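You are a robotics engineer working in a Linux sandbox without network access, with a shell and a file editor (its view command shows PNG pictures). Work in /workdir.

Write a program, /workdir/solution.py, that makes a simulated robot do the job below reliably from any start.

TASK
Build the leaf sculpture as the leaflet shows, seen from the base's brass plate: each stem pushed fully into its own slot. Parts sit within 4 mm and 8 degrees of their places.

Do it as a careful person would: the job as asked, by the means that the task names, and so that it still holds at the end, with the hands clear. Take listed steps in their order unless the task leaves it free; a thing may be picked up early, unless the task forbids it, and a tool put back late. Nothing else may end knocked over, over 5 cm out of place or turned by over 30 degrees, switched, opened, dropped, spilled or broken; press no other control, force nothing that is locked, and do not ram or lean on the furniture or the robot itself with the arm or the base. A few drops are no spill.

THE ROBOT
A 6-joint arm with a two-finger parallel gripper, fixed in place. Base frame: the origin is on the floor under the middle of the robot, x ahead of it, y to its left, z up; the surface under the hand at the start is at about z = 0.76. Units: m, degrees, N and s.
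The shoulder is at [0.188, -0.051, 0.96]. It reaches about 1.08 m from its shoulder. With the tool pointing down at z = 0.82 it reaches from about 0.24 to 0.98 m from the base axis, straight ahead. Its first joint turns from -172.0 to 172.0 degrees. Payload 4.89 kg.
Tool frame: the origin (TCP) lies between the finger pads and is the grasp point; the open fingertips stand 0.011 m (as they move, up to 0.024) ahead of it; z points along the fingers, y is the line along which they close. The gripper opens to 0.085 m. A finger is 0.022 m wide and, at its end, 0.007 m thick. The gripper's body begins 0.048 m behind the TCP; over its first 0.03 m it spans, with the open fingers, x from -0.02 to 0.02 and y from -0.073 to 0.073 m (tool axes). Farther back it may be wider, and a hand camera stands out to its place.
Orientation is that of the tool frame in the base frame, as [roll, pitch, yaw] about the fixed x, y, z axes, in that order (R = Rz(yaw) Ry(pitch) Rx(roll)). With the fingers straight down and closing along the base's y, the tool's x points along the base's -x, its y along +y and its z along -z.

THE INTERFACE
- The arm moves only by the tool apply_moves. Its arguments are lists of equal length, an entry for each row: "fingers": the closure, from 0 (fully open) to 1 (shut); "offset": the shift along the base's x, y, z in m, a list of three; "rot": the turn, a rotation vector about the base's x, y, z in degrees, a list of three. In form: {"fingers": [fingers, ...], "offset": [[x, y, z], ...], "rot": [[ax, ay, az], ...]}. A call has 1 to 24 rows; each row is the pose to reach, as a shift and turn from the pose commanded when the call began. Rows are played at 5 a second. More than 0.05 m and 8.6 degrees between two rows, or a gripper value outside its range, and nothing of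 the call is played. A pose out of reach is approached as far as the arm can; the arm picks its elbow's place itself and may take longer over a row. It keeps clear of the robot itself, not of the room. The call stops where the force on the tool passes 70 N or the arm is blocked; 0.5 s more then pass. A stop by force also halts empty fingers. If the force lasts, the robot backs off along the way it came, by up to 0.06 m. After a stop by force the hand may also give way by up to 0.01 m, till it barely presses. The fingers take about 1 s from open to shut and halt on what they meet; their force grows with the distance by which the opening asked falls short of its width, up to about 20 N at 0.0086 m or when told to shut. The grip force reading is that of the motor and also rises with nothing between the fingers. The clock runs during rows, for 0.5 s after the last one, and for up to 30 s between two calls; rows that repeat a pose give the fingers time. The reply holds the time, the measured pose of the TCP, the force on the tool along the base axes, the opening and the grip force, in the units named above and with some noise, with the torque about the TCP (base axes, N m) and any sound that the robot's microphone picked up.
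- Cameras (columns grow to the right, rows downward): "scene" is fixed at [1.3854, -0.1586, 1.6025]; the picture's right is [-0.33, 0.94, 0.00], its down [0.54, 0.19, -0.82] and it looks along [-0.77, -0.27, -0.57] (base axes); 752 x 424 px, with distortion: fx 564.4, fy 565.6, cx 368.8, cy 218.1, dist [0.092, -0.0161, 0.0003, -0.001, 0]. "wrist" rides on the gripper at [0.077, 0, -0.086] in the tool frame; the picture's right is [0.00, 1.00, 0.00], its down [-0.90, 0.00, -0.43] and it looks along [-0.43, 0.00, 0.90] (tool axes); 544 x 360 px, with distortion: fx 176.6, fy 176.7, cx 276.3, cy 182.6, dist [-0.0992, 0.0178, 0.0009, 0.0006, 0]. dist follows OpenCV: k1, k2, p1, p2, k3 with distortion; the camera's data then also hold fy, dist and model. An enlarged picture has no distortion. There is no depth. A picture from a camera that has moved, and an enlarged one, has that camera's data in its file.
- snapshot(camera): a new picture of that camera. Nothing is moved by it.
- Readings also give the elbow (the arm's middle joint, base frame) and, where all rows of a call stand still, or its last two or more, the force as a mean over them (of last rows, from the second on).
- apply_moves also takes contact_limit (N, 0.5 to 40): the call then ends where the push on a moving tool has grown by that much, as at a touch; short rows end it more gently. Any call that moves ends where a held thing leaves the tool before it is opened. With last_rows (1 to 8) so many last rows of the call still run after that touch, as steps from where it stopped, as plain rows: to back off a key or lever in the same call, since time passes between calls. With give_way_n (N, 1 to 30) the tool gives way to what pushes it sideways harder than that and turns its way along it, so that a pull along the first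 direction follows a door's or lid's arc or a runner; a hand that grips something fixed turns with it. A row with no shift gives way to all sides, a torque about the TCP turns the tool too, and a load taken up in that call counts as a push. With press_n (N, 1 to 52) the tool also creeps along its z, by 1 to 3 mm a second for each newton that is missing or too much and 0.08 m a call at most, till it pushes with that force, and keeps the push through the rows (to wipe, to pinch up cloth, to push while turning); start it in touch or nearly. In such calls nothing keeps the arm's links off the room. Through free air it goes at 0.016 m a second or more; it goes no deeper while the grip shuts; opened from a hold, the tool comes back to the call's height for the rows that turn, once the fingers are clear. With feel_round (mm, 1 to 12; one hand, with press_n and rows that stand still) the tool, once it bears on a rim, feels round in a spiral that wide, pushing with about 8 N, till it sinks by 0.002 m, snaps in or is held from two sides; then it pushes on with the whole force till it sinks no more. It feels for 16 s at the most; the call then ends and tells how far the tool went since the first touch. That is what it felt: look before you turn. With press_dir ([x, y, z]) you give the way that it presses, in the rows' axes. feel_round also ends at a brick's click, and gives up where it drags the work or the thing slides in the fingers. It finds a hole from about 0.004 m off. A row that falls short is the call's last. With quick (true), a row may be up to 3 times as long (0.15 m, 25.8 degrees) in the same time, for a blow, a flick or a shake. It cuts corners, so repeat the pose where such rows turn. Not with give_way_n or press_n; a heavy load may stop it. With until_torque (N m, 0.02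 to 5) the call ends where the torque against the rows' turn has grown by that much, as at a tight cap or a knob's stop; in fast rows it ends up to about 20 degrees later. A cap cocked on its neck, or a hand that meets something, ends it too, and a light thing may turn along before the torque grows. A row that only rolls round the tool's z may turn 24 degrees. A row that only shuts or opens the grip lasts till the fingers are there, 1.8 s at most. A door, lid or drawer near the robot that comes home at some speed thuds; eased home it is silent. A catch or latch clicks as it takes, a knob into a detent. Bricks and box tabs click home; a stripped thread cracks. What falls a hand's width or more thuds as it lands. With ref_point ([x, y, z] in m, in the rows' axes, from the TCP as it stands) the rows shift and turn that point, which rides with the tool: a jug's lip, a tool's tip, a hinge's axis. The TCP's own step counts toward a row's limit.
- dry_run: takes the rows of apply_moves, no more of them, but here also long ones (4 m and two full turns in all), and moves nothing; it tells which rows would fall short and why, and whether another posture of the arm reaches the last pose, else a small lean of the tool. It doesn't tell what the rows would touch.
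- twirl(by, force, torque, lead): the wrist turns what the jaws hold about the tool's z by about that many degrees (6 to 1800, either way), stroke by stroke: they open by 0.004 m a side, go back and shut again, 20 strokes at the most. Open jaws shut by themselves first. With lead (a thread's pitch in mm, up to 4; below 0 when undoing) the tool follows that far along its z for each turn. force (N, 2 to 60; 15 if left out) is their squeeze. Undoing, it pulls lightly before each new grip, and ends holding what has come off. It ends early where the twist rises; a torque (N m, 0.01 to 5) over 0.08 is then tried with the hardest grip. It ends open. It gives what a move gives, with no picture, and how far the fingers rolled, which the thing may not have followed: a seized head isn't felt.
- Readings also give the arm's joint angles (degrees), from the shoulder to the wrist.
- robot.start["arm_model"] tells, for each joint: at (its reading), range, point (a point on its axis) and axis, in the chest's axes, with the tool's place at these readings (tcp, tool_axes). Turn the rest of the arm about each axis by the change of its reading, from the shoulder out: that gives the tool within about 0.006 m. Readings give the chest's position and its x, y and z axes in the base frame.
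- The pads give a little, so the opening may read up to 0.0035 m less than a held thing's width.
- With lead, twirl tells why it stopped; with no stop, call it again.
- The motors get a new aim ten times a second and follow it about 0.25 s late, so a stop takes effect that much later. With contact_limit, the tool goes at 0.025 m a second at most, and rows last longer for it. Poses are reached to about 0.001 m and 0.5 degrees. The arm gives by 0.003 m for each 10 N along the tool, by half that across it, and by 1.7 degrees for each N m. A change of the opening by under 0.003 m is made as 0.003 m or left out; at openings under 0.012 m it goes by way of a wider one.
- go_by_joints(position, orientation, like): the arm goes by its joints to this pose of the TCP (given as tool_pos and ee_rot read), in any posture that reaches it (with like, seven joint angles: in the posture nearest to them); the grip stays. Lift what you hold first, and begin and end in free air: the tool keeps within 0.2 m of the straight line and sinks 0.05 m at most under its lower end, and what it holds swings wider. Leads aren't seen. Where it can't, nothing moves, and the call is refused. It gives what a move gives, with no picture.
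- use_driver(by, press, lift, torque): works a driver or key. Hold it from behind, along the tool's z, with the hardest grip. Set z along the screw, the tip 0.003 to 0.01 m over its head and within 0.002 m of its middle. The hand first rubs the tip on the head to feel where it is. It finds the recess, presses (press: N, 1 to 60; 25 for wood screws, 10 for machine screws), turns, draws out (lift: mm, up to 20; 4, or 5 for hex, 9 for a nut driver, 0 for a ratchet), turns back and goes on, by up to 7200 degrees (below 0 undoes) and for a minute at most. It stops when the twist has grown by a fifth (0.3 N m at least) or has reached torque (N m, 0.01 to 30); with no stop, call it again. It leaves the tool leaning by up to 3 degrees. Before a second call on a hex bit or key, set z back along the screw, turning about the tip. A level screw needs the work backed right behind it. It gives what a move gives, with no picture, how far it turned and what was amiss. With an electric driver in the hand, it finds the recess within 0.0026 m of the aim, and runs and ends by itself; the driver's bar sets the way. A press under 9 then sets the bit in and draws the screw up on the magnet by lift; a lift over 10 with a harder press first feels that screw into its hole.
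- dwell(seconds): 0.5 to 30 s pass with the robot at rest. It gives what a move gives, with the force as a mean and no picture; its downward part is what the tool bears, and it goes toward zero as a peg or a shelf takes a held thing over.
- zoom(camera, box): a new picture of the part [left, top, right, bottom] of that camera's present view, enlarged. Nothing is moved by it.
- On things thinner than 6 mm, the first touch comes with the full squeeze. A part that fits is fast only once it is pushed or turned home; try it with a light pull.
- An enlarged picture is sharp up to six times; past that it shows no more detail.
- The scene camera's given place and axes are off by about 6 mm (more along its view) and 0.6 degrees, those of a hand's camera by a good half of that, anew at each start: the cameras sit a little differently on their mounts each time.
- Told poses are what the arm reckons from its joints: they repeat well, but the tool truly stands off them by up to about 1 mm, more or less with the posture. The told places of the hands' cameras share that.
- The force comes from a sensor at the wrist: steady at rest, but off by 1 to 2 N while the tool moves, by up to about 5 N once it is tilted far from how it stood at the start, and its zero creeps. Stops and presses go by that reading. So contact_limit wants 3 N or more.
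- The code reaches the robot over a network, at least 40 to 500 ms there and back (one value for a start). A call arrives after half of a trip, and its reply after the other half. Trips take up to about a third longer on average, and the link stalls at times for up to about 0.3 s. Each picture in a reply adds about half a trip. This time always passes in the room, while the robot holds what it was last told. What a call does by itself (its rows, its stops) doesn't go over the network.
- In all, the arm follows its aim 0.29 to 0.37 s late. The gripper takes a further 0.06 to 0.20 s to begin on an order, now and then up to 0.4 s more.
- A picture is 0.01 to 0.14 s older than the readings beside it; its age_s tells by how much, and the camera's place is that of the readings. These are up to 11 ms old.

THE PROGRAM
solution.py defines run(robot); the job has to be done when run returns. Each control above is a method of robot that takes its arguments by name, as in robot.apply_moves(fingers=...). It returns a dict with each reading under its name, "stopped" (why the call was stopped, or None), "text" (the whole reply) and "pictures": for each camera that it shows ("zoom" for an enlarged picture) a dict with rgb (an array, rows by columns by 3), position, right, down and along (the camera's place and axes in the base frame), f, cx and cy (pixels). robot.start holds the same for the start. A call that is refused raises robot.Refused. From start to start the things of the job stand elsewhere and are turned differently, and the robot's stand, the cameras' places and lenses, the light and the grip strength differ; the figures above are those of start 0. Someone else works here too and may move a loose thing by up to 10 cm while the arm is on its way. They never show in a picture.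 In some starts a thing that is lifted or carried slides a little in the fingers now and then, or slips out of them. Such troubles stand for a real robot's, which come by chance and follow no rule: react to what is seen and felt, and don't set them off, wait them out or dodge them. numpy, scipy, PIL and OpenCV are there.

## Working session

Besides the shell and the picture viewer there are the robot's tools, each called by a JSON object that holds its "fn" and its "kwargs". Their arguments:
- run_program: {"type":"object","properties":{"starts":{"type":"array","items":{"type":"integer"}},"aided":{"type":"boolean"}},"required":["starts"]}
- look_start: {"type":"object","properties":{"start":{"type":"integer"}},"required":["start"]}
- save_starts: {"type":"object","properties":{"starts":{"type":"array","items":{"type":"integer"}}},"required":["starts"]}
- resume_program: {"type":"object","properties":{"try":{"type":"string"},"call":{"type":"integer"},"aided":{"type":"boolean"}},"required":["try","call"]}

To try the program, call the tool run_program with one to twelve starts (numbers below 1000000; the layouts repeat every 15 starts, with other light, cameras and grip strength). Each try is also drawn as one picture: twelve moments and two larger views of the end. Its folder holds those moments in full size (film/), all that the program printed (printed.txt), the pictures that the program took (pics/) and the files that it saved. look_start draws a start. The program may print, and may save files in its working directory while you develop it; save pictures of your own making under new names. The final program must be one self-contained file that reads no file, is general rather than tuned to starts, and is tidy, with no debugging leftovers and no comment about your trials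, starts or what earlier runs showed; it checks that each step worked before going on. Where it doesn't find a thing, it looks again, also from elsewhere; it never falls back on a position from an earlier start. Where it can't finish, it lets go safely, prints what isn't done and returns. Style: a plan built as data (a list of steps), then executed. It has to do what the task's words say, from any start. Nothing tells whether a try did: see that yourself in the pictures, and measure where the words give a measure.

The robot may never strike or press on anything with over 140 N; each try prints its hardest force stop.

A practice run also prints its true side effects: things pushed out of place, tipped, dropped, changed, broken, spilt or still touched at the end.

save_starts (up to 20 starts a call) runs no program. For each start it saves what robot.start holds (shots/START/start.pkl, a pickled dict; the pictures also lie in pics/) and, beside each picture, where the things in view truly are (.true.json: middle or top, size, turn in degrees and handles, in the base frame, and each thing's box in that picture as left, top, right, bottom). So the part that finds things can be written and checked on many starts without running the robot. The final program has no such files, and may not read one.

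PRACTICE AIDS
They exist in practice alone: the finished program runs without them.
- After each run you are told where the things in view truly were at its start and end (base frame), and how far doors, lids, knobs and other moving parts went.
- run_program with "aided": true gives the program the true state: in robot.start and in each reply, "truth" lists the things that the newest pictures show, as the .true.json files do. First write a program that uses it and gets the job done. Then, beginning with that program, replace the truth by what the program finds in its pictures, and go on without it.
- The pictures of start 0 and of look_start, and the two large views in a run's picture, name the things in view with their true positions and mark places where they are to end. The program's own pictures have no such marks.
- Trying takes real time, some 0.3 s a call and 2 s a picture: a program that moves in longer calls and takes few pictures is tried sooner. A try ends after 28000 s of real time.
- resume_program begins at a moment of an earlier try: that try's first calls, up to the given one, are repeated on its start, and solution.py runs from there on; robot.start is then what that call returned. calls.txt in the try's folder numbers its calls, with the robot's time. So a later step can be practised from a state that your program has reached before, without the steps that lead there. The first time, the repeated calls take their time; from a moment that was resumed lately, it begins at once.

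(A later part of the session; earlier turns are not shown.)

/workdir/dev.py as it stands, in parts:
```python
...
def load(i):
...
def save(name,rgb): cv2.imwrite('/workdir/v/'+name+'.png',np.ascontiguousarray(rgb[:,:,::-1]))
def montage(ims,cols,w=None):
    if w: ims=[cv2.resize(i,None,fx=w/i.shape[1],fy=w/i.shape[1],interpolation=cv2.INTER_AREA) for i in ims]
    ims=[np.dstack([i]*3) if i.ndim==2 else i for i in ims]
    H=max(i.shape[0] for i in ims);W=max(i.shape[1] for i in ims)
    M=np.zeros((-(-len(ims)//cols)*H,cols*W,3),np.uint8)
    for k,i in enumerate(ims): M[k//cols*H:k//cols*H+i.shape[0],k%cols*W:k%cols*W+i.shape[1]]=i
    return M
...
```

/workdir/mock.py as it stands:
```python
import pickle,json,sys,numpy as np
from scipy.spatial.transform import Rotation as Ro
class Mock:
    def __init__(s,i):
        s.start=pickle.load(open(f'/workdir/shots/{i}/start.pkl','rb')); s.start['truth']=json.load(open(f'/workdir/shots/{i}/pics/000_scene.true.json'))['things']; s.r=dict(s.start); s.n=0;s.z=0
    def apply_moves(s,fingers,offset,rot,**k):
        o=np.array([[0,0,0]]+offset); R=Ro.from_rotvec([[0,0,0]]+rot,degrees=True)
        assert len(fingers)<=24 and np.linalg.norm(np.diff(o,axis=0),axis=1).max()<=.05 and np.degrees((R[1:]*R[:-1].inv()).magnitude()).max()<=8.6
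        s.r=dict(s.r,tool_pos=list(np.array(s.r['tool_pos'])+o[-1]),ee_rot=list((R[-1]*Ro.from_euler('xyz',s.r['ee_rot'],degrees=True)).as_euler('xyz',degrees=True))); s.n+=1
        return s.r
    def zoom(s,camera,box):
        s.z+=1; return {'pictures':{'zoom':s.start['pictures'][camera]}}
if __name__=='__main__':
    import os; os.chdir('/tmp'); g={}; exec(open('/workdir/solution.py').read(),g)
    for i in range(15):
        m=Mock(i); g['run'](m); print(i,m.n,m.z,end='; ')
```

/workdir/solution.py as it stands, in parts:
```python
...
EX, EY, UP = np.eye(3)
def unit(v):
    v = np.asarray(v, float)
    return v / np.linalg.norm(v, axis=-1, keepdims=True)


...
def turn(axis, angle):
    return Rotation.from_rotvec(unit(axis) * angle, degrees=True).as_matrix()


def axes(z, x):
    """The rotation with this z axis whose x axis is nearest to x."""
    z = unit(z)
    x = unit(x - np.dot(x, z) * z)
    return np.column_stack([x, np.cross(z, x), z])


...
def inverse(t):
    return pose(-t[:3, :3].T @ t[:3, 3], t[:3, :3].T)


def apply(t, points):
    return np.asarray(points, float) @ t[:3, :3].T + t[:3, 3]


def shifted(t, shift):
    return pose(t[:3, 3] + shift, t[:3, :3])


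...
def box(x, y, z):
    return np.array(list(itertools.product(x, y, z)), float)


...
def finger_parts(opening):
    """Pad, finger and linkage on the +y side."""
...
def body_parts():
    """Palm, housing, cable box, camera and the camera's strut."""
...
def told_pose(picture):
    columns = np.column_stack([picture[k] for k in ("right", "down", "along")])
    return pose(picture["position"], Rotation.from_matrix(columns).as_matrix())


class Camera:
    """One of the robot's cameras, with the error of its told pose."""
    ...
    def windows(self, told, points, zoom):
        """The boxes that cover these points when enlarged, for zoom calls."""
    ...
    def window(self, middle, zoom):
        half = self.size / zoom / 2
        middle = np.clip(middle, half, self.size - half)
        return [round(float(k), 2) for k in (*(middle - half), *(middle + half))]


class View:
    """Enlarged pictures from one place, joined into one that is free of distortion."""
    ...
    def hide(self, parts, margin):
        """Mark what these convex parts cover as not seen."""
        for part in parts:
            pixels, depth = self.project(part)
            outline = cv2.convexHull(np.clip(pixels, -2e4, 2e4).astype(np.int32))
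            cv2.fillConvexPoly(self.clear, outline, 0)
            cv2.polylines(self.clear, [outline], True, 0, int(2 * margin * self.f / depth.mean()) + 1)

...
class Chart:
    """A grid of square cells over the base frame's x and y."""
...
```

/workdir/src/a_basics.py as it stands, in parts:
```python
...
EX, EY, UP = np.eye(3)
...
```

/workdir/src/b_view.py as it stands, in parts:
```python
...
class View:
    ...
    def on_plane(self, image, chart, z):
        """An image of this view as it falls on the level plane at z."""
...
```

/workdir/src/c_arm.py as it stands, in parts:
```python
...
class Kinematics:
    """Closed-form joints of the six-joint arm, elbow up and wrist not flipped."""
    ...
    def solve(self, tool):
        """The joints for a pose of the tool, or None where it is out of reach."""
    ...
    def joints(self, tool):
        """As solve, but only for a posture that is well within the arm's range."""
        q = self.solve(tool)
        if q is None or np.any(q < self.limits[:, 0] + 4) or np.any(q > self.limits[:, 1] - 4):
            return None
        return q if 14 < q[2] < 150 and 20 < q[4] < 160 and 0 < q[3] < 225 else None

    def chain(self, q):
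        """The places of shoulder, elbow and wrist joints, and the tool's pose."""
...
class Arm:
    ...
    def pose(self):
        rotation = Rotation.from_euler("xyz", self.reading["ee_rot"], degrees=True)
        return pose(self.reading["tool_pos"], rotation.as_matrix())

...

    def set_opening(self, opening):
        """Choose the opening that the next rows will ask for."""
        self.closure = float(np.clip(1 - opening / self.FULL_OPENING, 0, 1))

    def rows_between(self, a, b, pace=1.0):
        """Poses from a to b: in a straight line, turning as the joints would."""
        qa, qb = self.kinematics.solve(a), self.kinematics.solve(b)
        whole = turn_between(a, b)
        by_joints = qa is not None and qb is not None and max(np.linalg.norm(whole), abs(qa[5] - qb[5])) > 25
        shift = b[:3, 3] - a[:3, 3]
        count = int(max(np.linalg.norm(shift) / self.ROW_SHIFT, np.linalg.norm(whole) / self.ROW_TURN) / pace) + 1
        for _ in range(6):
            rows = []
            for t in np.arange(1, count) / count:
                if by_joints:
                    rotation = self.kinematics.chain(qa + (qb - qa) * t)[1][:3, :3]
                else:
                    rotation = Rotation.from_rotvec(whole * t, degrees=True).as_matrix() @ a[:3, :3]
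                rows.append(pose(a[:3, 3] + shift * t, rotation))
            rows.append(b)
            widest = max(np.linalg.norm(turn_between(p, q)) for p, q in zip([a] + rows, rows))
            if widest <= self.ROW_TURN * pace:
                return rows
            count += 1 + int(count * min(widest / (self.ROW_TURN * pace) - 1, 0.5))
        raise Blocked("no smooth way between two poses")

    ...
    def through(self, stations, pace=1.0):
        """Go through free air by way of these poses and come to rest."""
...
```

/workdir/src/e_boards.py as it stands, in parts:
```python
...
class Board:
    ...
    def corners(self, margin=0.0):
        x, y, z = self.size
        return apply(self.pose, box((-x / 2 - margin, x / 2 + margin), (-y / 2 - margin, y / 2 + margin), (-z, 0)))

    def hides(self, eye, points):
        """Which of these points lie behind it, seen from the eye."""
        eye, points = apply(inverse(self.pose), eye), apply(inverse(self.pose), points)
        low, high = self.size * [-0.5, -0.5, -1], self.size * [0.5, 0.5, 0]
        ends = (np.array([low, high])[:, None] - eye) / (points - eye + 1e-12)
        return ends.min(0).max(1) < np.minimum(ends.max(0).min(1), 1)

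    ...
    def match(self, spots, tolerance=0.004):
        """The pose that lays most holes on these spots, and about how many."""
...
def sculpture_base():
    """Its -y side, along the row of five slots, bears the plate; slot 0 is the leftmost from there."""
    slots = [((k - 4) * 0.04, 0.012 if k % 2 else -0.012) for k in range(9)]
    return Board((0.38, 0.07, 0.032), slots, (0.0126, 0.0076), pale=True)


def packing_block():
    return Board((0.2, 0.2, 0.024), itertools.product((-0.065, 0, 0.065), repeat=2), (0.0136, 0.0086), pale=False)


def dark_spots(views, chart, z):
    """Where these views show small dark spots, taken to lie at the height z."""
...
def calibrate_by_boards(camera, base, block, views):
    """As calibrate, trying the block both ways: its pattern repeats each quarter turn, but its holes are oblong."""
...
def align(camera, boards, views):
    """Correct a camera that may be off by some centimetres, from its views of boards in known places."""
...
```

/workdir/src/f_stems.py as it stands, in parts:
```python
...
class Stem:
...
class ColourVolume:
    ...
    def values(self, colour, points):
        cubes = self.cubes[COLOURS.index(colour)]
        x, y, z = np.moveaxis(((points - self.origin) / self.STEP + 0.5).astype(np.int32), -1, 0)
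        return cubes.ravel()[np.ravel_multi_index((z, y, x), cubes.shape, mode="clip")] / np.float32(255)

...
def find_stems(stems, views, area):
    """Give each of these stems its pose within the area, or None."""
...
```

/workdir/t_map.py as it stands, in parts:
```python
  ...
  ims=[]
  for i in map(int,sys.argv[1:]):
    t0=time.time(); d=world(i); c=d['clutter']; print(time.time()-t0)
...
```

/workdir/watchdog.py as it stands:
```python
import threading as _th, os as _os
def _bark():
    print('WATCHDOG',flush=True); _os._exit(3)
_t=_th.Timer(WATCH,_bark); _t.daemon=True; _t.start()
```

View /workdir/v/a.png

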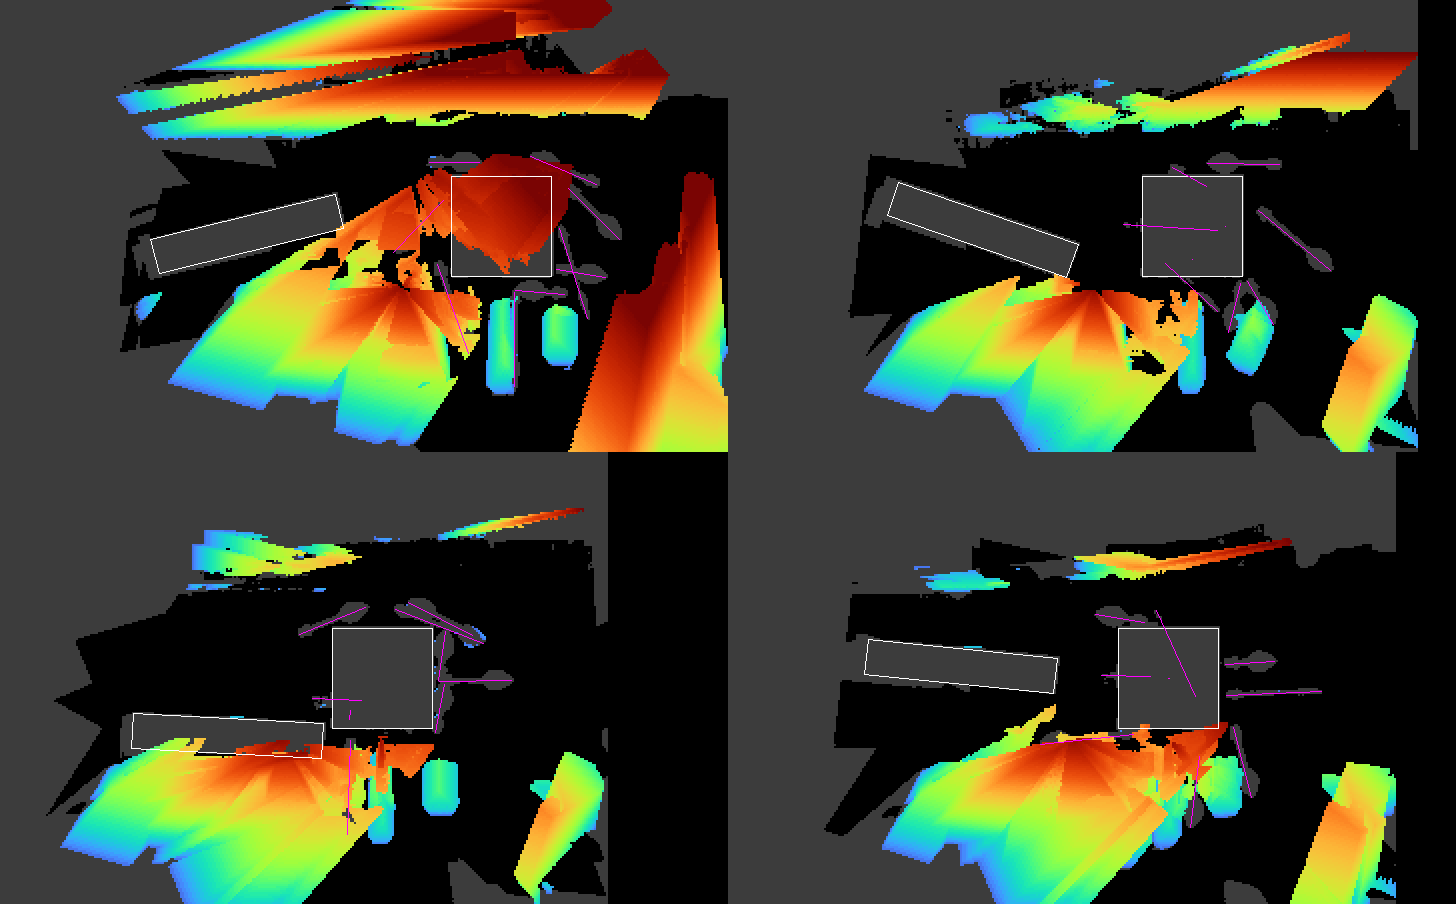

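```bash
cd /workdir
python3 - <<'EOF'
s=open('src/c_arm.py').read()
s=s.replace('''    def set_opening(self''','''    def parts(self):
        """Convex solids round the hand and the links, as they stand."""
        fingers = [part * [1, side, 1] for part in finger_parts(max(self.opening, 0)) for side in (1, -1)]
        places, cube = self.kinematics.chain(self.kinematics.solve(self.pose))[0], box(*[(-0.055, 0.055)] * 3)
        links = [np.vstack([a + cube, b + cube]) for a, b in zip(places, places[1:])]
        return [apply(self.pose, part) for part in fingers + body_parts()], links

    def set_opening(self''')
open('src/c_arm.py','w').write(s)
EOF
cat > src/h_eyes.py <<'EOF'
class Eyes:
    """Takes views, leaving out what the robot itself hides."""

    def __init__(self, robot, arm):
        self.robot, self.arm = robot, arm
        self.scene, self.wrist = (Camera(name, robot.start["pictures"][name]) for name in ("scene", "wrist"))
        self.mount = inverse(arm.pose) @ told_pose(self.wrist.lens)

    def take(self, camera, boxes):
        view = View(camera, [self.robot.zoom(camera=camera.name, box=box_)["pictures"]["zoom"] for box_ in boxes])
        hand, links = self.arm.parts()
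        view.hide(hand + links if camera is self.scene else hand[:8], 0.001)
        return view

    def wide(self, camera):
        if camera is self.scene:
            return self.take(camera, [camera.window(camera.size * (u, v), 1.9)
                                      for u in (0.25, 0.75) for v in (0.25, 0.75)])
        return self.take(camera, [camera.window(camera.size * (u, v), 2.7)
                                  for u in (0.335, 0.68) for v in (0.2, 0.54)])

    def close(self, camera, points, detail, most=4):
        """A view of these points, with pixels as small as detail if so many pictures allow it."""
        told = told_pose(camera.lens) if camera is self.scene else self.arm.pose @ self.mount
        distance = np.linalg.norm(np.mean(points, axis=0) - told[:3, 3])
        for zoom in np.clip(distance / detail / camera.lens["f"], 1.5, 6) * 0.9 ** np.arange(14):
            boxes = camera.windows(told, points, max(zoom, 1.2))
            if len(boxes) <= most:
                break
        return self.take(camera, boxes[:most])


EOF
cat > collect.py <<'EOF'
import pickle
def run(robot):
    arm=Arm(robot); eyes=Eyes(robot,arm); K=arm.kinematics
    base,block=sculpture_base(),packing_block()
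    whole=eyes.wide(eyes.scene); views=[whole]; pairs=[]
    for b in (base,block): n,b.pose=b.match(dark_spots([whole],Chart(K.origin,1.0,0.0015),b.top)); print(n)
    a,b=base.pose[:3,3]*[1,1,0],block.pose[:3,3]*[1,1,0]
    along=unit(b-a); away=np.cross(UP,along); away*=np.sign(away@(b-K.origin))
    arm.set_opening(0.018)
    arm.through([pose([*arm.pose[:2,3],1.08],arm.pose[:3,:3])])
    line=np.linspace(a-0.13*along,b+0.2*along,5)
    for side,row in((-1,line),(1,line[::-1])):
        R=axes(-UP,side*away)
        for k,p in enumerate(row):
            t=pose(p+away*(0.13*side-0.02)+UP*1.16-R@eyes.mount[:3,3],R)
            out=unit((t[:3,3]-K.origin)*[1,1,0])
            t=next(u for s in np.arange(0,.3,.02) for sg in(-1,1) for u in [shifted(t,out*s*sg)] if K.joints(u) is not None and K.joints(shifted(u,.05*EX)) is not None and np.linalg.norm((u[:3,3]-K.origin)[:2])>.3)
            arm.through([t]); views.append(eyes.wide(eyes.wrist))
            if side<0 or k%2:
                arm.through([shifted(t,.05*EX)]); pairs.append((views[-1],eyes.wide(eyes.wrist)))
            if side<0 and k==0:
                pts=np.array([b+along*x+away*y+UP*.77 for x in np.linspace(-.3,.32,12) for y in np.linspace(-.2,.28,10) if np.hypot(x,y)<0.34])
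                views.append(eyes.close(eyes.scene,pts,.0008,6))
    def dump(v): return dict(v.__dict__,camera=v.camera.name)
    pickle.dump(dict(start=dict(robot.start),views=[dump(v) for v in views],pairs=[(views.index(p),dump(q)) for p,q in pairs],rough=(base.pose,block.pose)),open('data.pkl','wb'))
EOF
mv src/g_map.py g_map_old.py
(echo WATCH=500; cat watchdog.py src/[a-y]*.py collect.py) > solution.py
python3 - <<'EOF'
s=open('/workdir/mock.py').read()
s=s.replace("for i in range(15):","for i in map(int,sys.argv[1:]):")
open('/workdir/mock.py','w').write(s)
EOF
timeout 200 python3 mock.py 0 3 4 8 11
```

```text
8.425274971554636
8.860942715981292
0 19 74; 4.973672871659964
4.95573720676964
3 18 76; 8.746567517518512
6.461219728959254Traceback (most recent call last):
  File "/workdir/mock.py", line 16, in <module>
    m=Mock(i); g['run'](m); print(i,m.n,m.z,end='; ')
               ~~~~~~~~^^^
  File "<string>", line 957, in run
StopIteration
```

```bash
cd /workdir; python3 -c "
exec(open('dev.py').read())
st=pickle.load(open('shots/4/start.pkl','rb')); K=Kinematics(st); print(K.limits,K.origin,K.upper,K.fore,K.side,K.link,K.reach)
for p in ([.1,-.3],[.1,-.4],[.5,-.4],[.85,-.3],[.85,-.5]):
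  for s in (1,-1):
    t=pose([*p,1.074],axes(-UP,s*EY)); q=K.solve(t); print(p,s,None if q is None else q.round(),K.joints(t) is not None)
print(st['joint angles'])
"
```

```text
[[-170.  170.]
 [ -95.  112.]
 [   2.  164.]
 [ -66.  273.]
 [-170.  170.]
 [-175.  175.]] [6.000e-02 1.000e-04 9.599e-01] 0.4250045402853451 0.3919837877782334 0.13404169000000002 0.10001797640161723 0.24197616
[0.1, -0.3] 1 [-109.  -31.  122.   91.   90.  -19.] True
[0.1, -0.3] -1 [-109.  -31.  122.   91.   90.  161.] True
[0.1, -0.4] 1 [-104.  -15.  113.   98.   90.  -14.] True
[0.1, -0.4] -1 [-104.  -15.  113.   98.   90.  166.] True
[0.5, -0.4] 1 [-55.  12.  86.  99.  90.  35.] True
[0.5, -0.4] -1 [ -55.   12.   86.   99.   90. -145.] True
[0.85, -0.3] 1 [-30.  62.   5.  67.  90.  60.] False
[0.85, -0.3] -1 [ -30.   62.    5.   67.   90. -120.] False
[0.85, -0.5] 1 None False
[0.85, -0.5] -1 None False
[-104.8, -8.9, 0.0, 107.5, 98.6, 90.0, -104.9]
```

```bash
cd /workdir; python3 - <<'EOF'
s=open('collect.py').read()
s=s.replace("for sg in(-1,1) for u in [shifted(t,out*s*sg)] if","for sg in(-1,1) for yaw in(0,12,-12,24,-24) for u in [pose(t[:3,3]+out*s*sg,turn(UP,yaw)@R)] if")
s=s.replace("K.joints(shifted(u,.05*EX)) is not None","K.joints(shifted(u,.05*EX)) is not None and abs(K.solve(u)[5]-K.solve(shifted(u,.05*EX))[5])<30")
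open('collect.py','w').write(s)
EOF
(echo WATCH=500; cat watchdog.py src/[a-y]*.py collect.py) > solution.py; timeout 300 python3 mock.py 0 1 2 3 4 5 6 7 8 9 10 11 12 13 14 | tr '\n' ' ' | sed -E 's/([0-9]\.[0-9])[0-9]+/\1/g'; df -h /workdir | tail -1; du -sh runs
```

```text
8.4 8.8 0 19 74; 8.6 6.7 1 19 76; 8.3 8.2 2 19 74; 4.9 4.9 3 18 76; 8.7 6.4 4 19 76; 8.5 4.0 5 19 74; 8.7 7.5 6 19 76; 8.6 8.4 7 19 74; 7.7 8.1 8 18 76; 8.7 6.9 9 19 74; 8.7 6.4 10 19 76; 8.6 7.7 /dev/vda        252G  2.2G   79G   3% /
748M	runsTraceback (most recent call last):
  File "/workdir/mock.py", line 16, in <module>
    m=Mock(i); g['run'](m); print(i,m.n,m.z,end='; ')
               ~~~~~~~~^^^
  File "<string>", line 958, in run
  File "<string>", line 411, in through
  File "<string>", line 391, in rows_between
Blocked: no smooth way between two poses
```

```bash
cd /workdir; python3 - <<'EOF'
s=open('src/c_arm.py').read()
s=s.replace('''        count = int(max(np.linalg.norm(shift) / self.ROW_SHIFT, np.linalg.norm(whole) / self.ROW_TURN) / pace) + 1
''','''        angle = max(np.linalg.norm(whole), abs(qa[5] - qb[5] - qa[0] + qb[0]) if by_joints else 0)
        count = int(max(np.linalg.norm(shift) / self.ROW_SHIFT, angle / self.ROW_TURN) / pace) + 1
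''')
open('src/c_arm.py','w').write(s)
EOF
(echo WATCH=500; cat watchdog.py src/[a-y]*.py collect.py) > solution.py; timeout 300 python3 mock.py 11 12 13 14 | tr '\n' ' ' | sed -E 's/([0-9]\.[0-9])[0-9]+/\1/g'
```

```text
8.6 7.7 11 19 74; 6.2 7.9 12 19 74; 6.6 8.1 13 19 76; 4.9 7.5 14 19 74; 
```

{"fn": "run_program", "kwargs": {"starts": [30,33,34,35,38,41], "aided": true}}

```text
start 30: the program ran to its end; ended at 79 s after 93 calls; force stops 0; side effects: none; picture: runs/015_start30/film.png
truly, at the start (base frame, m): sculpture base middle [0.026, -0.546, 0.776], turned 14.0 degrees; short gold leaf stem middle [0.693, -0.625, 0.765], turned 80.0 degrees; short green leaf stem middle [0.44, -0.404, 0.765], turned 90.0 degrees; short black leaf stem middle [0.611, -0.663, 0.765], turned -95.0 degrees; medium gold leaf stem middle [0.719, -0.506, 0.765], turned -135.0 degrees; medium green leaf stem middle [0.369, -0.531, 0.765], turned 136.0 degrees; medium black leaf stem middle [0.658, -0.42, 0.765], turned -113.0 degrees; tall gold leaf stem middle [0.559, -0.757, 0.774], turned 89.0 degrees; tall green leaf stem middle [0.438, -0.695, 0.765], turned 20.0 degrees; tall black leaf stem middle [0.678, -0.625, 0.774], turned 107.0 degrees; leaf packing block middle [0.535, -0.532, 0.772], turned 180.0 degrees
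truly, at the end (base frame, m): sculpture base middle [0.026, -0.546, 0.776], turned 14.0 degrees; short gold leaf stem middle [0.693, -0.625, 0.765], turned 80.0 degrees; short green leaf stem middle [0.44, -0.404, 0.765], turned 90.0 degrees; short black leaf stem middle [0.611, -0.663, 0.765], turned -95.0 degrees; medium gold leaf stem middle [0.719, -0.506, 0.765], turned -135.0 degrees; medium green leaf stem middle [0.369, -0.531, 0.765], turned 136.0 degrees; medium black leaf stem middle [0.658, -0.42, 0.765], turned -113.0 degrees; tall gold leaf stem middle [0.559, -0.757, 0.774], turned 89.0 degrees; tall green leaf stem middle [0.438, -0.695, 0.765], turned 20.0 degrees; tall black leaf stem middle [0.678, -0.625, 0.774], turned 107.0 degrees; teaspoon middle [-0.19, -0.74, 0.767], turned 80.0 degrees; sculpture leaflet middle [0.198, -0.78, 0.893], turned 171.0 degrees; mug middle [-0.31, -0.75, 0.807], turned 150.0 degrees; right table drawer middle [-0.15, -0.56, 0.65], slid to 0.0 (shut 0.0, open 0.33)
truly, parts that move: remote power key slides from 0 (shut) to 2 (open) mm: -0 at the start, -0 to -0 on the way, -0 at the end; remote louder key slides from 0 (shut) to 2 (open) mm: -0 at the start, -0 to -0 on the way, -0 at the end; remote channel key slides from 0 (shut) to 2 (open) mm: -0 at the start, -0 to -0 on the way, -0 at the end; remote quieter key slides from 0 (shut) to 2 (open) mm: -0 at the start, -0 to -0 on the way, -0 at the end; remote mute key slides from 0 (shut) to 2 (open) mm: -0 at the start, -0 to -0 on the way, -0 at the end; spray trigger turns from 0 (shut) to 20 (open) degrees: -0 at the start, -0 to -0 on the way, -0 at the end; right table drawer slides from 0 (shut) to 330 (open) mm: 0 at the start, 0 to 0 on the way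, 0 at the end
8.552082138934942
8.849057920424974

start 33: the program ran to its end; ended at 89 s after 93 calls; force stops 0; side effects: none; picture: runs/015_start33/film.png
truly, at the start (base frame, m): sculpture base middle [0.397, 0.174, 0.776], turned -59.0 degrees; short gold leaf stem middle [0.382, 0.65, 0.818], turned -93.0 degrees; short green leaf stem middle [0.313, 0.789, 0.765], turned -169.0 degrees; short black leaf stem middle [0.502, 0.478, 0.765], turned -13.0 degrees; medium gold leaf stem middle [0.382, 0.585, 0.84], turned -90.0 degrees; medium green leaf stem middle [0.488, 0.768, 0.765], turned 137.0 degrees; medium black leaf stem middle [0.427, 0.4, 0.765], turned 38.0 degrees; tall gold leaf stem middle [0.295, 0.469, 0.765], turned 77.0 degrees; tall green leaf stem middle [0.58, 0.632, 0.765], turned 117.0 degrees; tall black leaf stem middle [0.253, 0.583, 0.765], turned 173.0 degrees; leaf packing block middle [0.382, 0.585, 0.772], turned -90.0 degrees
truly, at the end (base frame, m): sculpture base middle [0.397, 0.174, 0.776], turned -59.0 degrees; short gold leaf stem middle [0.382, 0.65, 0.818], turned -93.0 degrees; short green leaf stem middle [0.313, 0.789, 0.765], turned -169.0 degrees; short black leaf stem middle [0.502, 0.478, 0.765], turned -13.0 degrees; medium gold leaf stem middle [0.382, 0.585, 0.84], turned -90.0 degrees; medium green leaf stem middle [0.488, 0.768, 0.765], turned 137.0 degrees; medium black leaf stem middle [0.427, 0.4, 0.765], turned 38.0 degrees; tall gold leaf stem middle [0.295, 0.469, 0.765], turned 77.0 degrees; tall green leaf stem middle [0.58, 0.632, 0.765], turned 117.0 degrees; tall black leaf stem middle [0.253, 0.583, 0.765], turned 173.0 degrees; teaspoon middle [0.59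, -0.14, 0.767], turned 170.0 degrees; sculpture leaflet middle [0.645, 0.307, 0.893], turned -90.0 degrees; mug middle [0.6, -0.26, 0.807], turned -120.0 degrees; right table drawer middle [0.41, -0.1, 0.65], slid to 0.0 (shut 0.0, open 0.33)
truly, parts that move: remote power key slides from 0 (shut) to 2 (open) mm: -0 at the start, -0 to -0 on the way, -0 at the end; right table drawer slides from 0 (shut) to 330 (open) mm: 0 at the start, 0 to 0 on the way, 0 at the end; remote louder key slides from 0 (shut) to 2 (open) mm: -0 at the start, -0 to -0 on the way, -0 at the end; remote channel key slides from 0 (shut) to 2 (open) mm: -0 at the start, -0 to -0 on the way, -0 at the end; remote quieter key slides from 0 (shut) to 2 (open) mm: -0 at the start, -0 to -0 on the way, -0 at the end; remote mute key slides from 0 (shut) to 2 (open) mm: -0 at the start, -0 to -0 on the way, -0 at the end; left table drawer slides from 0 (shut) to 330 (open) mm: 0 at the start, 0 to 0 on the way, 0 at the end; spray trigger turns from 0 (shut) to 20 (open) degrees: -0 at the start, -0 to -0 on the way, -0 at the end
8.551536183359607
6.740299032518106

start 34: the program ran to its end; ended at 61 s after 93 calls; force stops 0; side effects: none; picture: runs/015_start34/film.png
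truly, at the start (base frame, m): sculpture base middle [0.269, -0.406, 0.776], turned 174.0 degrees; short gold leaf stem middle [0.588, -0.312, 0.765], turned -100.0 degrees; short green leaf stem middle [0.847, -0.4, 0.765], turned 93.0 degrees; short black leaf stem middle [0.599, -0.427, 0.787], turned 89.0 degrees; medium gold leaf stem middle [0.685, -0.432, 0.84], turned 174.0 degrees; medium green leaf stem middle [0.83, -0.601, 0.765], turned 17.0 degrees; medium black leaf stem middle [0.737, -0.659, 0.765], turned 167.0 degrees; tall gold leaf stem middle [0.521, -0.553, 0.765], turned -84.0 degrees; tall green leaf stem middle [0.699, -0.381, 0.787], turned -156.0 degrees; tall black leaf stem middle [0.895, -0.462, 0.774], turned -178.0 degrees
truly, at the end (base frame, m): sculpture base middle [0.269, -0.406, 0.776], turned 174.0 degrees; short gold leaf stem middle [0.588, -0.312, 0.765], turned -100.0 degrees; short green leaf stem middle [0.847, -0.4, 0.765], turned 93.0 degrees; short black leaf stem middle [0.599, -0.427, 0.787], turned 89.0 degrees; medium gold leaf stem middle [0.685, -0.432, 0.84], turned 174.0 degrees; medium green leaf stem middle [0.83, -0.601, 0.765], turned 17.0 degrees; medium black leaf stem middle [0.737, -0.659, 0.765], turned 167.0 degrees; tall gold leaf stem middle [0.521, -0.553, 0.765], turned -84.0 degrees; tall green leaf stem middle [0.699, -0.381, 0.787], turned -156.0 degrees; tall black leaf stem middle [0.895, -0.462, 0.774], turned -178.0 degrees; teaspoon middle [-0.04, -0.64, 0.767], turned 80.0 degrees; right table drawer middle [0.0, -0.46, 0.65], slid to 0.0 (shut 0.0, open 0.33); mug middle [-0.16, -0.65, 0.807], turned 150.0 degrees; sculpture leaflet middle [0.397, -0.716, 0.893], turned 179.0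 degrees
truly, parts that move: remote power key slides from 0 (shut) to 2 (open) mm: -0 at the start, -0 to -0 on the way, -0 at the end; remote louder key slides from 0 (shut) to 2 (open) mm: -0 at the start, -0 to -0 on the way, -0 at the end; remote channel key slides from 0 (shut) to 2 (open) mm: -0 at the start, -0 to -0 on the way, -0 at the end; remote quieter key slides from 0 (shut) to 2 (open) mm: -0 at the start, -0 to -0 on the way, -0 at the end; left table drawer slides from 0 (shut) to 330 (open) mm: 0 at the start, 0 to 0 on the way, 0 at the end; remote mute key slides from 0 (shut) to 2 (open) mm: -0 at the start, -0 to -0 on the way, -0 at the end; spray trigger turns from 0 (shut) to 20 (open) degrees: -0 at the start, -0 to -0 on the way, -0 at the end; right table drawer slides from 0 (shut) to 330 (open) mm: 0 at the start, 0 to 0 on the way, 0 at the end
6.618376025548285
5.825606735052716

start 35: the program ran to its end; ended at 56 s after 93 calls; force stops 0; side effects: none; picture: runs/015_start35/film.png
truly, at the start (base frame, m): sculpture base middle [0.165, -0.538, 0.776], turned -19.0 degrees; short gold leaf stem middle [0.578, -0.433, 0.794], turned 151.0 degrees; short green leaf stem middle [0.678, -0.694, 0.765], turned -7.0 degrees; short black leaf stem middle [0.719, -0.685, 0.765], turned 29.0 degrees; medium gold leaf stem middle [0.686, -0.407, 0.765], turned -91.0 degrees; medium green leaf stem middle [0.579, -0.651, 0.784], turned 137.0 degrees; medium black leaf stem middle [0.65, -0.532, 0.84], turned -180.0 degrees; tall gold leaf stem middle [0.789, -0.559, 0.765], turned 50.0 degrees; tall green leaf stem middle [0.541, -0.534, 0.787], turned 86.0 degrees; tall black leaf stem middle [0.585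, -0.597, 0.863], turned -180.0 degrees; leaf packing block middle [0.585, -0.532, 0.772], turned -180.0 degrees; remote power key middle [0.573, -0.701, 0.784], slid to -0.0 (shut 0.0, open 0.002); sculpture leaflet middle [0.234, -0.813, 0.893], turned 178.0 degrees; remote louder key middle [0.571, -0.735, 0.784], slid to -0.0 (shut 0.0, open 0.002); television remote middle [0.581, -0.77, 0.772], turned 90.0 degrees
truly, at the end (base frame, m): sculpture base middle [0.165, -0.538, 0.776], turned -19.0 degrees; short gold leaf stem middle [0.578, -0.433, 0.794], turned 151.0 degrees; short green leaf stem middle [0.678, -0.694, 0.765], turned -7.0 degrees; short black leaf stem middle [0.719, -0.685, 0.765], turned 29.0 degrees; medium gold leaf stem middle [0.686, -0.407, 0.765], turned -91.0 degrees; medium green leaf stem middle [0.579, -0.651, 0.784], turned 137.0 degrees; medium black leaf stem middle [0.65, -0.532, 0.84], turned -180.0 degrees; tall gold leaf stem middle [0.789, -0.559, 0.765], turned 50.0 degrees; tall green leaf stem middle [0.541, -0.534, 0.787], turned 86.0 degrees; tall black leaf stem middle [0.585, -0.597, 0.863], turned -180.0 degrees; teaspoon middle [-0.14, -0.74, 0.767], turned 80.0 degrees; sculpture leaflet middle [0.234, -0.813, 0.893], turned 178.0 degrees; mug middle [-0.26, -0.75, 0.807], turned 150.0 degrees; right table drawer middle [-0.1, -0.56, 0.65], slid to 0.0 (shut 0.0, open 0.33)
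truly, parts that move: remote power key slides from 0 (shut) to 2 (open) mm: -0 at the start, -0 to -0 on the way, -0 at the end; remote louder key slides from 0 (shut) to 2 (open) mm: -0 at the start, -0 to -0 on the way, -0 at the end; remote channel key slides from 0 (shut) to 2 (open) mm: -0 at the start, -0 to -0 on the way, -0 at the end; remote quieter key slides from 0 (shut) to 2 (open) mm: -0 at the start, -0 to -0 on the way, -0 at the end; remote mute key slides from 0 (shut) to 2 (open) mm: -0 at the start, -0 to -0 on the way, -0 at the end; left table drawer slides from 0 (shut) to 330 (open) mm: 0 at the start, 0 to 0 on the way, 0 at the end; spray trigger turns from 0 (shut) to 20 (open) degrees: -0 at the start, -0 to -0 on the way, -0 at the end; right table drawer slides from 0 (shut) to 330 (open) mm: 0 at the start, 0 to 0 on the way, 0 at the end
8.832108865809973
4.869788238177117

start 38: the program ran to its end; ended at 66 s after 94 calls; force stops 0; side effects: none; picture: runs/015_start38/film.png
truly, at the start (base frame, m): sculpture base middle [0.274, -0.397, 0.776], turned -180.0 degrees; short gold leaf stem middle [0.852, -0.416, 0.765], turned 25.0 degrees; short green leaf stem middle [0.594, -0.648, 0.765], turned -180.0 degrees; short black leaf stem middle [0.522, -0.473, 0.765], turned 108.0 degrees; medium gold leaf stem middle [0.699, -0.389, 0.787], turned 44.0 degrees; medium green leaf stem middle [0.827, -0.371, 0.774], turned 4.0 degrees; medium black leaf stem middle [0.871, -0.512, 0.765], turned -128.0 degrees; tall gold leaf stem middle [0.62, -0.547, 0.863], turned 180.0 degrees; tall green leaf stem middle [0.801, -0.583, 0.765], turned 137.0 degrees; tall black leaf stem middle [0.685, -0.352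, 0.765], turned 90.0 degrees; sculpture leaflet middle [0.3, -0.702, 0.893], turned 177.0 degrees
truly, at the end (base frame, m): sculpture base middle [0.274, -0.397, 0.776], turned -180.0 degrees; short gold leaf stem middle [0.852, -0.416, 0.765], turned 25.0 degrees; short green leaf stem middle [0.594, -0.648, 0.765], turned -180.0 degrees; short black leaf stem middle [0.522, -0.473, 0.765], turned 108.0 degrees; medium gold leaf stem middle [0.699, -0.389, 0.787], turned 44.0 degrees; medium green leaf stem middle [0.827, -0.371, 0.774], turned 4.0 degrees; medium black leaf stem middle [0.871, -0.512, 0.765], turned -128.0 degrees; tall gold leaf stem middle [0.62, -0.547, 0.863], turned 180.0 degrees; tall green leaf stem middle [0.801, -0.583, 0.765], turned 137.0 degrees; tall black leaf stem middle [0.685, -0.352, 0.765], turned 90.0 degrees; sculpture leaflet middle [0.3, -0.702, 0.893], turned 177.0 degrees; teaspoon middle [-0.04, -0.69, 0.767], turned 80.0 degrees
truly, parts that move: remote power key slides from 0 (shut) to 2 (open) mm: -0 at the start, -0 to -0 on the way, -0 at the end; remote louder key slides from 0 (shut) to 2 (open) mm: -0 at the start, -0 to -0 on the way, -0 at the end; remote channel key slides from 0 (shut) to 2 (open) mm: -0 at the start, -0 to -0 on the way, -0 at the end; remote mute key slides from 0 (shut) to 2 (open) mm: -0 at the start, -0 to -0 on the way, -0 at the end; left table drawer slides from 0 (shut) to 330 (open) mm: 0 at the start, 0 to 0 on the way, 0 at the end; remote quieter key slides from 0 (shut) to 2 (open) mm: -0 at the start, -0 to -0 on the way, -0 at the end
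5.898384446337483
7.241103662181989

start 41: the program ran to its end; ended at 54 s after 93 calls; force stops 0; side effects: none; picture: runs/015_start41/film.png
truly, at the start (base frame, m): sculpture base middle [0.226, -0.547, 0.776], turned 177.0 degrees; short gold leaf stem middle [0.651, -0.492, 0.765], turned 170.0 degrees; short green leaf stem middle [0.655, -0.386, 0.765], turned 172.0 degrees; short black leaf stem middle [0.444, -0.474, 0.788], turned -93.0 degrees; medium gold leaf stem middle [0.435, -0.316, 0.765], turned 112.0 degrees; medium green leaf stem middle [0.651, -0.314, 0.765], turned -117.0 degrees; medium black leaf stem middle [0.721, -0.437, 0.768], turned 90.0 degrees; tall gold leaf stem middle [0.47, -0.505, 0.863], turned 180.0 degrees; tall green leaf stem middle [0.468, -0.65, 0.765], turned 179.0 degrees; tall black leaf stem middle [0.65, -0.328, 0.772], turned -111.0 degrees; sculpture leaflet middle [0.2, -0.705, 0.893], turned 180.0 degrees
truly, at the end (base frame, m): sculpture base middle [0.226, -0.547, 0.776], turned 177.0 degrees; short gold leaf stem middle [0.651, -0.492, 0.765], turned 170.0 degrees; short green leaf stem middle [0.655, -0.386, 0.765], turned 172.0 degrees; short black leaf stem middle [0.444, -0.474, 0.788], turned -93.0 degrees; medium gold leaf stem middle [0.435, -0.316, 0.765], turned 112.0 degrees; medium green leaf stem middle [0.651, -0.314, 0.765], turned -117.0 degrees; medium black leaf stem middle [0.721, -0.437, 0.768], turned 90.0 degrees; tall gold leaf stem middle [0.47, -0.505, 0.863], turned 180.0 degrees; tall green leaf stem middle [0.468, -0.65, 0.765], turned 179.0 degrees; tall black leaf stem middle [0.65, -0.328, 0.772], turned -111.0 degrees; sculpture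 leaflet middle [0.2, -0.705, 0.893], turned 180.0 degrees; tumbler middle [-0.03, -0.87, 0.806], turned 180.0 degrees; lid middle [0.08, -1.02, 0.97], turned -180.0 degrees; yellow tulip middle [0.226, -0.858, 0.768], turned 5.0 degrees; orange tulip middle [0.207, -0.907, 0.768], turned 1.0 degrees; teaspoon middle [-0.19, -0.64, 0.767], turned 80.0 degrees
truly, parts that move: remote power key slides from 0 (shut) to 2 (open) mm: -0 at the start, -0 to -0 on the way, -0 at the end; remote louder key slides from 0 (shut) to 2 (open) mm: -0 at the start, -0 to -0 on the way, -0 at the end; remote channel key slides from 0 (shut) to 2 (open) mm: -0 at the start, -0 to -0 on the way, -0 at the end; remote quieter key slides from 0 (shut) to 2 (open) mm: -0 at the start, -0 to -0 on the way, -0 at the end; remote mute key slides from 0 (shut) to 2 (open) mm: -0 at the start, -0 to -0 on the way, -0 at the end; spray trigger turns from 0 (shut) to 20 (open) degrees: -0 at the start, -0 to -0 on the way, -0 at the end
8.394301317040727
7.732832085745982
```

```bash
cd /workdir; cat > src/g_map.py <<'EOF'
# ---------------------------------------------------------------------------
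# What else stands on the table
# ---------------------------------------------------------------------------

class DepthMap:
    """The surfaces seen in two views, of which the second was taken a little farther along x."""

    def __init__(self, one, other):
        self.view, self.eye = one, one.pose[:3, 3]
        self.chart = Chart(self.eye, 0.62, 0.00125)
        greys = [v.on_plane(np.sqrt(v.rgb[..., 1:].mean(2, dtype=np.float32)) * 16, self.chart, TABLE)
                 for v in (one, other)]
        seen = [cv2.erode(v.on_plane(v.clear * 255, self.chart, TABLE), np.ones((9, 9))) > 250 for v in (one, other)]
        padded = [cv2.copyMakeBorder(grey.astype(np.uint8), 0, 0, 96, 32, cv2.BORDER_CONSTANT) for grey in greys]
        matcher = cv2.StereoSGBM_create(minDisparity=-32, numDisparities=128, blockSize=7, P1=200, P2=2400,
                                        disp12MaxDiff=1, uniquenessRatio=15, speckleWindowSize=400,
                                        speckleRange=1, preFilterCap=31)
        shift = matcher.compute(*padded)[:, 96:-32] / 16.0
        rows, columns = np.indices(shift.shape)
        partner = np.clip(columns - shift.round().astype(int), 0, shift.shape[1] - 1)
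        good = (shift > -32) & seen[0] & seen[1][rows, partner]
        baseline = other.pose[0, 3] - self.eye[0]
        self.share = np.where(good, baseline / np.maximum(baseline + shift * self.chart.step, 1e-3), 0)

    def points(self):
        cells = np.argwhere(self.share[::2, ::2] > 0) * 2
        ends = np.insert(self.chart.places(cells[:, ::-1]), 2, TABLE, axis=1)
        return self.eye + (ends - self.eye) * self.share[tuple(cells.T)][:, None]

    def gaps(self, points):
        """How far below each point the surface seen through it lies; nan where none was seen."""
        drop = self.eye[2] - TABLE
        share = np.maximum(self.eye[2] - points[:, 2], 1e-3) / drop
        cells = self.chart.cells(self.eye + (points - self.eye) / share[:, None]).round().astype(int)
        inside = np.all((cells >= 0) & (cells < self.chart.size), axis=1)
        seen = self.share[cells[:, 1] * inside, cells[:, 0] * inside] * inside
        return np.where(seen > 0, (seen - share) * drop, np.nan)


EOF
cat >> dev.py <<'EOF'
def load2(n,find=True):
    f=glob.glob(f'/workdir/runs/*_start{n}/data.pkl')[0]; cache=f'/workdir/v/w{n}.pkl'
    d=pickle.load(open(f,'rb')); st=d['start']; d['T']={t['name']:t for t in st['truth']}
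    C=d['cams']={k:Camera(k,st['pictures'][k]) for k in('scene','wrist')}
    def mk(x):
        v=View.__new__(View); v.__dict__.update(x); v.camera=C[x['camera']]; return v
    V=d['views']=[mk(x) for x in d['views']]; d['pairs']=[(V[k],mk(x)) for k,x in d['pairs']]
    W=[v for v in V if v.camera.name=='wrist']; S=[v for v in V if v.camera.name=='scene']; d['S']=W+S[1:]
    for c in C.values(): c.table_colour=np.median(np.vstack([v.rgb[v.clear>0][::11] for v in d['S'] if v.camera is c]),0).astype(np.float32)
    B=d['B']=base,block=sculpture_base(),packing_block(); d['base'],d['block']=B
    d['stems']=[Stem(a,c,B) for a in LENGTHS for c in COLOURS]
    if os.path.exists(cache):
        base.pose,block.pose,C['wrist'].error,C['scene'].error,P=pickle.load(open(cache,'rb'))
        for s,p in zip(d['stems'],P): s.pose=p
        return d
    for b,r in zip(B,d['rough']): m,b.pose=b.match(dark_spots(W,Chart(r[:3,3],0.3,0.001),b.top))
    calibrate_by_boards(C['wrist'],base,block,W); align(C['scene'],B,S)
    T=d['T']['sculpture base']; print(n,'base err',np.round((base.pose[:2,3]-T['centre'][:2])*1e3,1),end=' ')
    find_stems(d['stems'],d['S'],np.vstack([base.corners(.1),block.corners(.27)]))
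    for s in d['stems']:
        t=d['T'].get(f'{s.size} {s.colour} leaf stem')
        print('MISSING' if s.pose is None else '%.2f/%.0f'%(s.quality,1e3*np.linalg.norm(apply(s.pose,UP*s.length/2)-t['centre']) if t else -1),end=' ')
    print()
    pickle.dump((base.pose,block.pose,C['wrist'].error,C['scene'].error,[s.pose for s in d['stems']]),open(cache,'wb'))
    return d
def hcol(h):
    im=cv2.applyColorMap((np.sqrt(h.clip(0,.4)/.4)*255).astype(np.uint8),cv2.COLORMAP_TURBO)[:,:,::-1].copy(); im[h<.004]=0; im[h<-.01]=(90,0,90); im[h<-5]=70; return im
EOF
cat > t_st.py <<'EOF'
exec(open('dev.py').read())
for n in (30,33,34,35,38,41): t0=time.time(); d=load2(n); print(time.time()-t0)
d=load2(35); ims=[]
for a,b in d['pairs'][1:]:
    t0=time.time(); D=DepthMap(a,b); print(time.time()-t0)
    h=np.where(D.share>0,(1-D.share)*(D.eye[2]-TABLE),-9); ims.append(hcol(h)[::-1])
save('a',montage(ims,3,520))
EOF
python3 t_st.py
```

```text
30 base err [-0.2 -0.1] 0.49/0 0.84/0 0.69/1 0.80/1 0.88/0 0.70/1 0.54/0 0.87/1 0.68/0 
16.92058038711548
33 base err [ 0.2 -0.4] 0.77/1 0.75/1 0.71/0 0.84/1 0.85/1 0.76/0 0.68/0 0.81/0 0.72/1 
16.48405408859253
34 base err [-7.3  3.6] MISSING 0.47/7 MISSING 0.45/7 0.43/7 MISSING 0.41/7 0.49/8 0.35/12 
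12.528549671173096
35 base err [-0.1  0.1] 0.56/1 0.65/1 0.56/2 0.60/1 0.64/1 0.47/2 0.60/1 0.79/1 0.41/1 
12.308714866638184
38 base err [-0.  1.] 0.64/1 0.79/1 0.75/1 0.67/1 0.74/1 0.68/1 0.71/1 0.76/1 0.66/1 
17.030491828918457
41 base err [0.4 0.5] 0.46/1 0.65/0 0.59/2 0.57/1 0.36/1 0.61/1 0.65/1 0.71/1 0.50/1 
15.782401323318481
0.4521152973175049
0.6681256294250488
0.6593694686889648
0.6657254695892334
0.6663315296173096
0.6716835498809814
```

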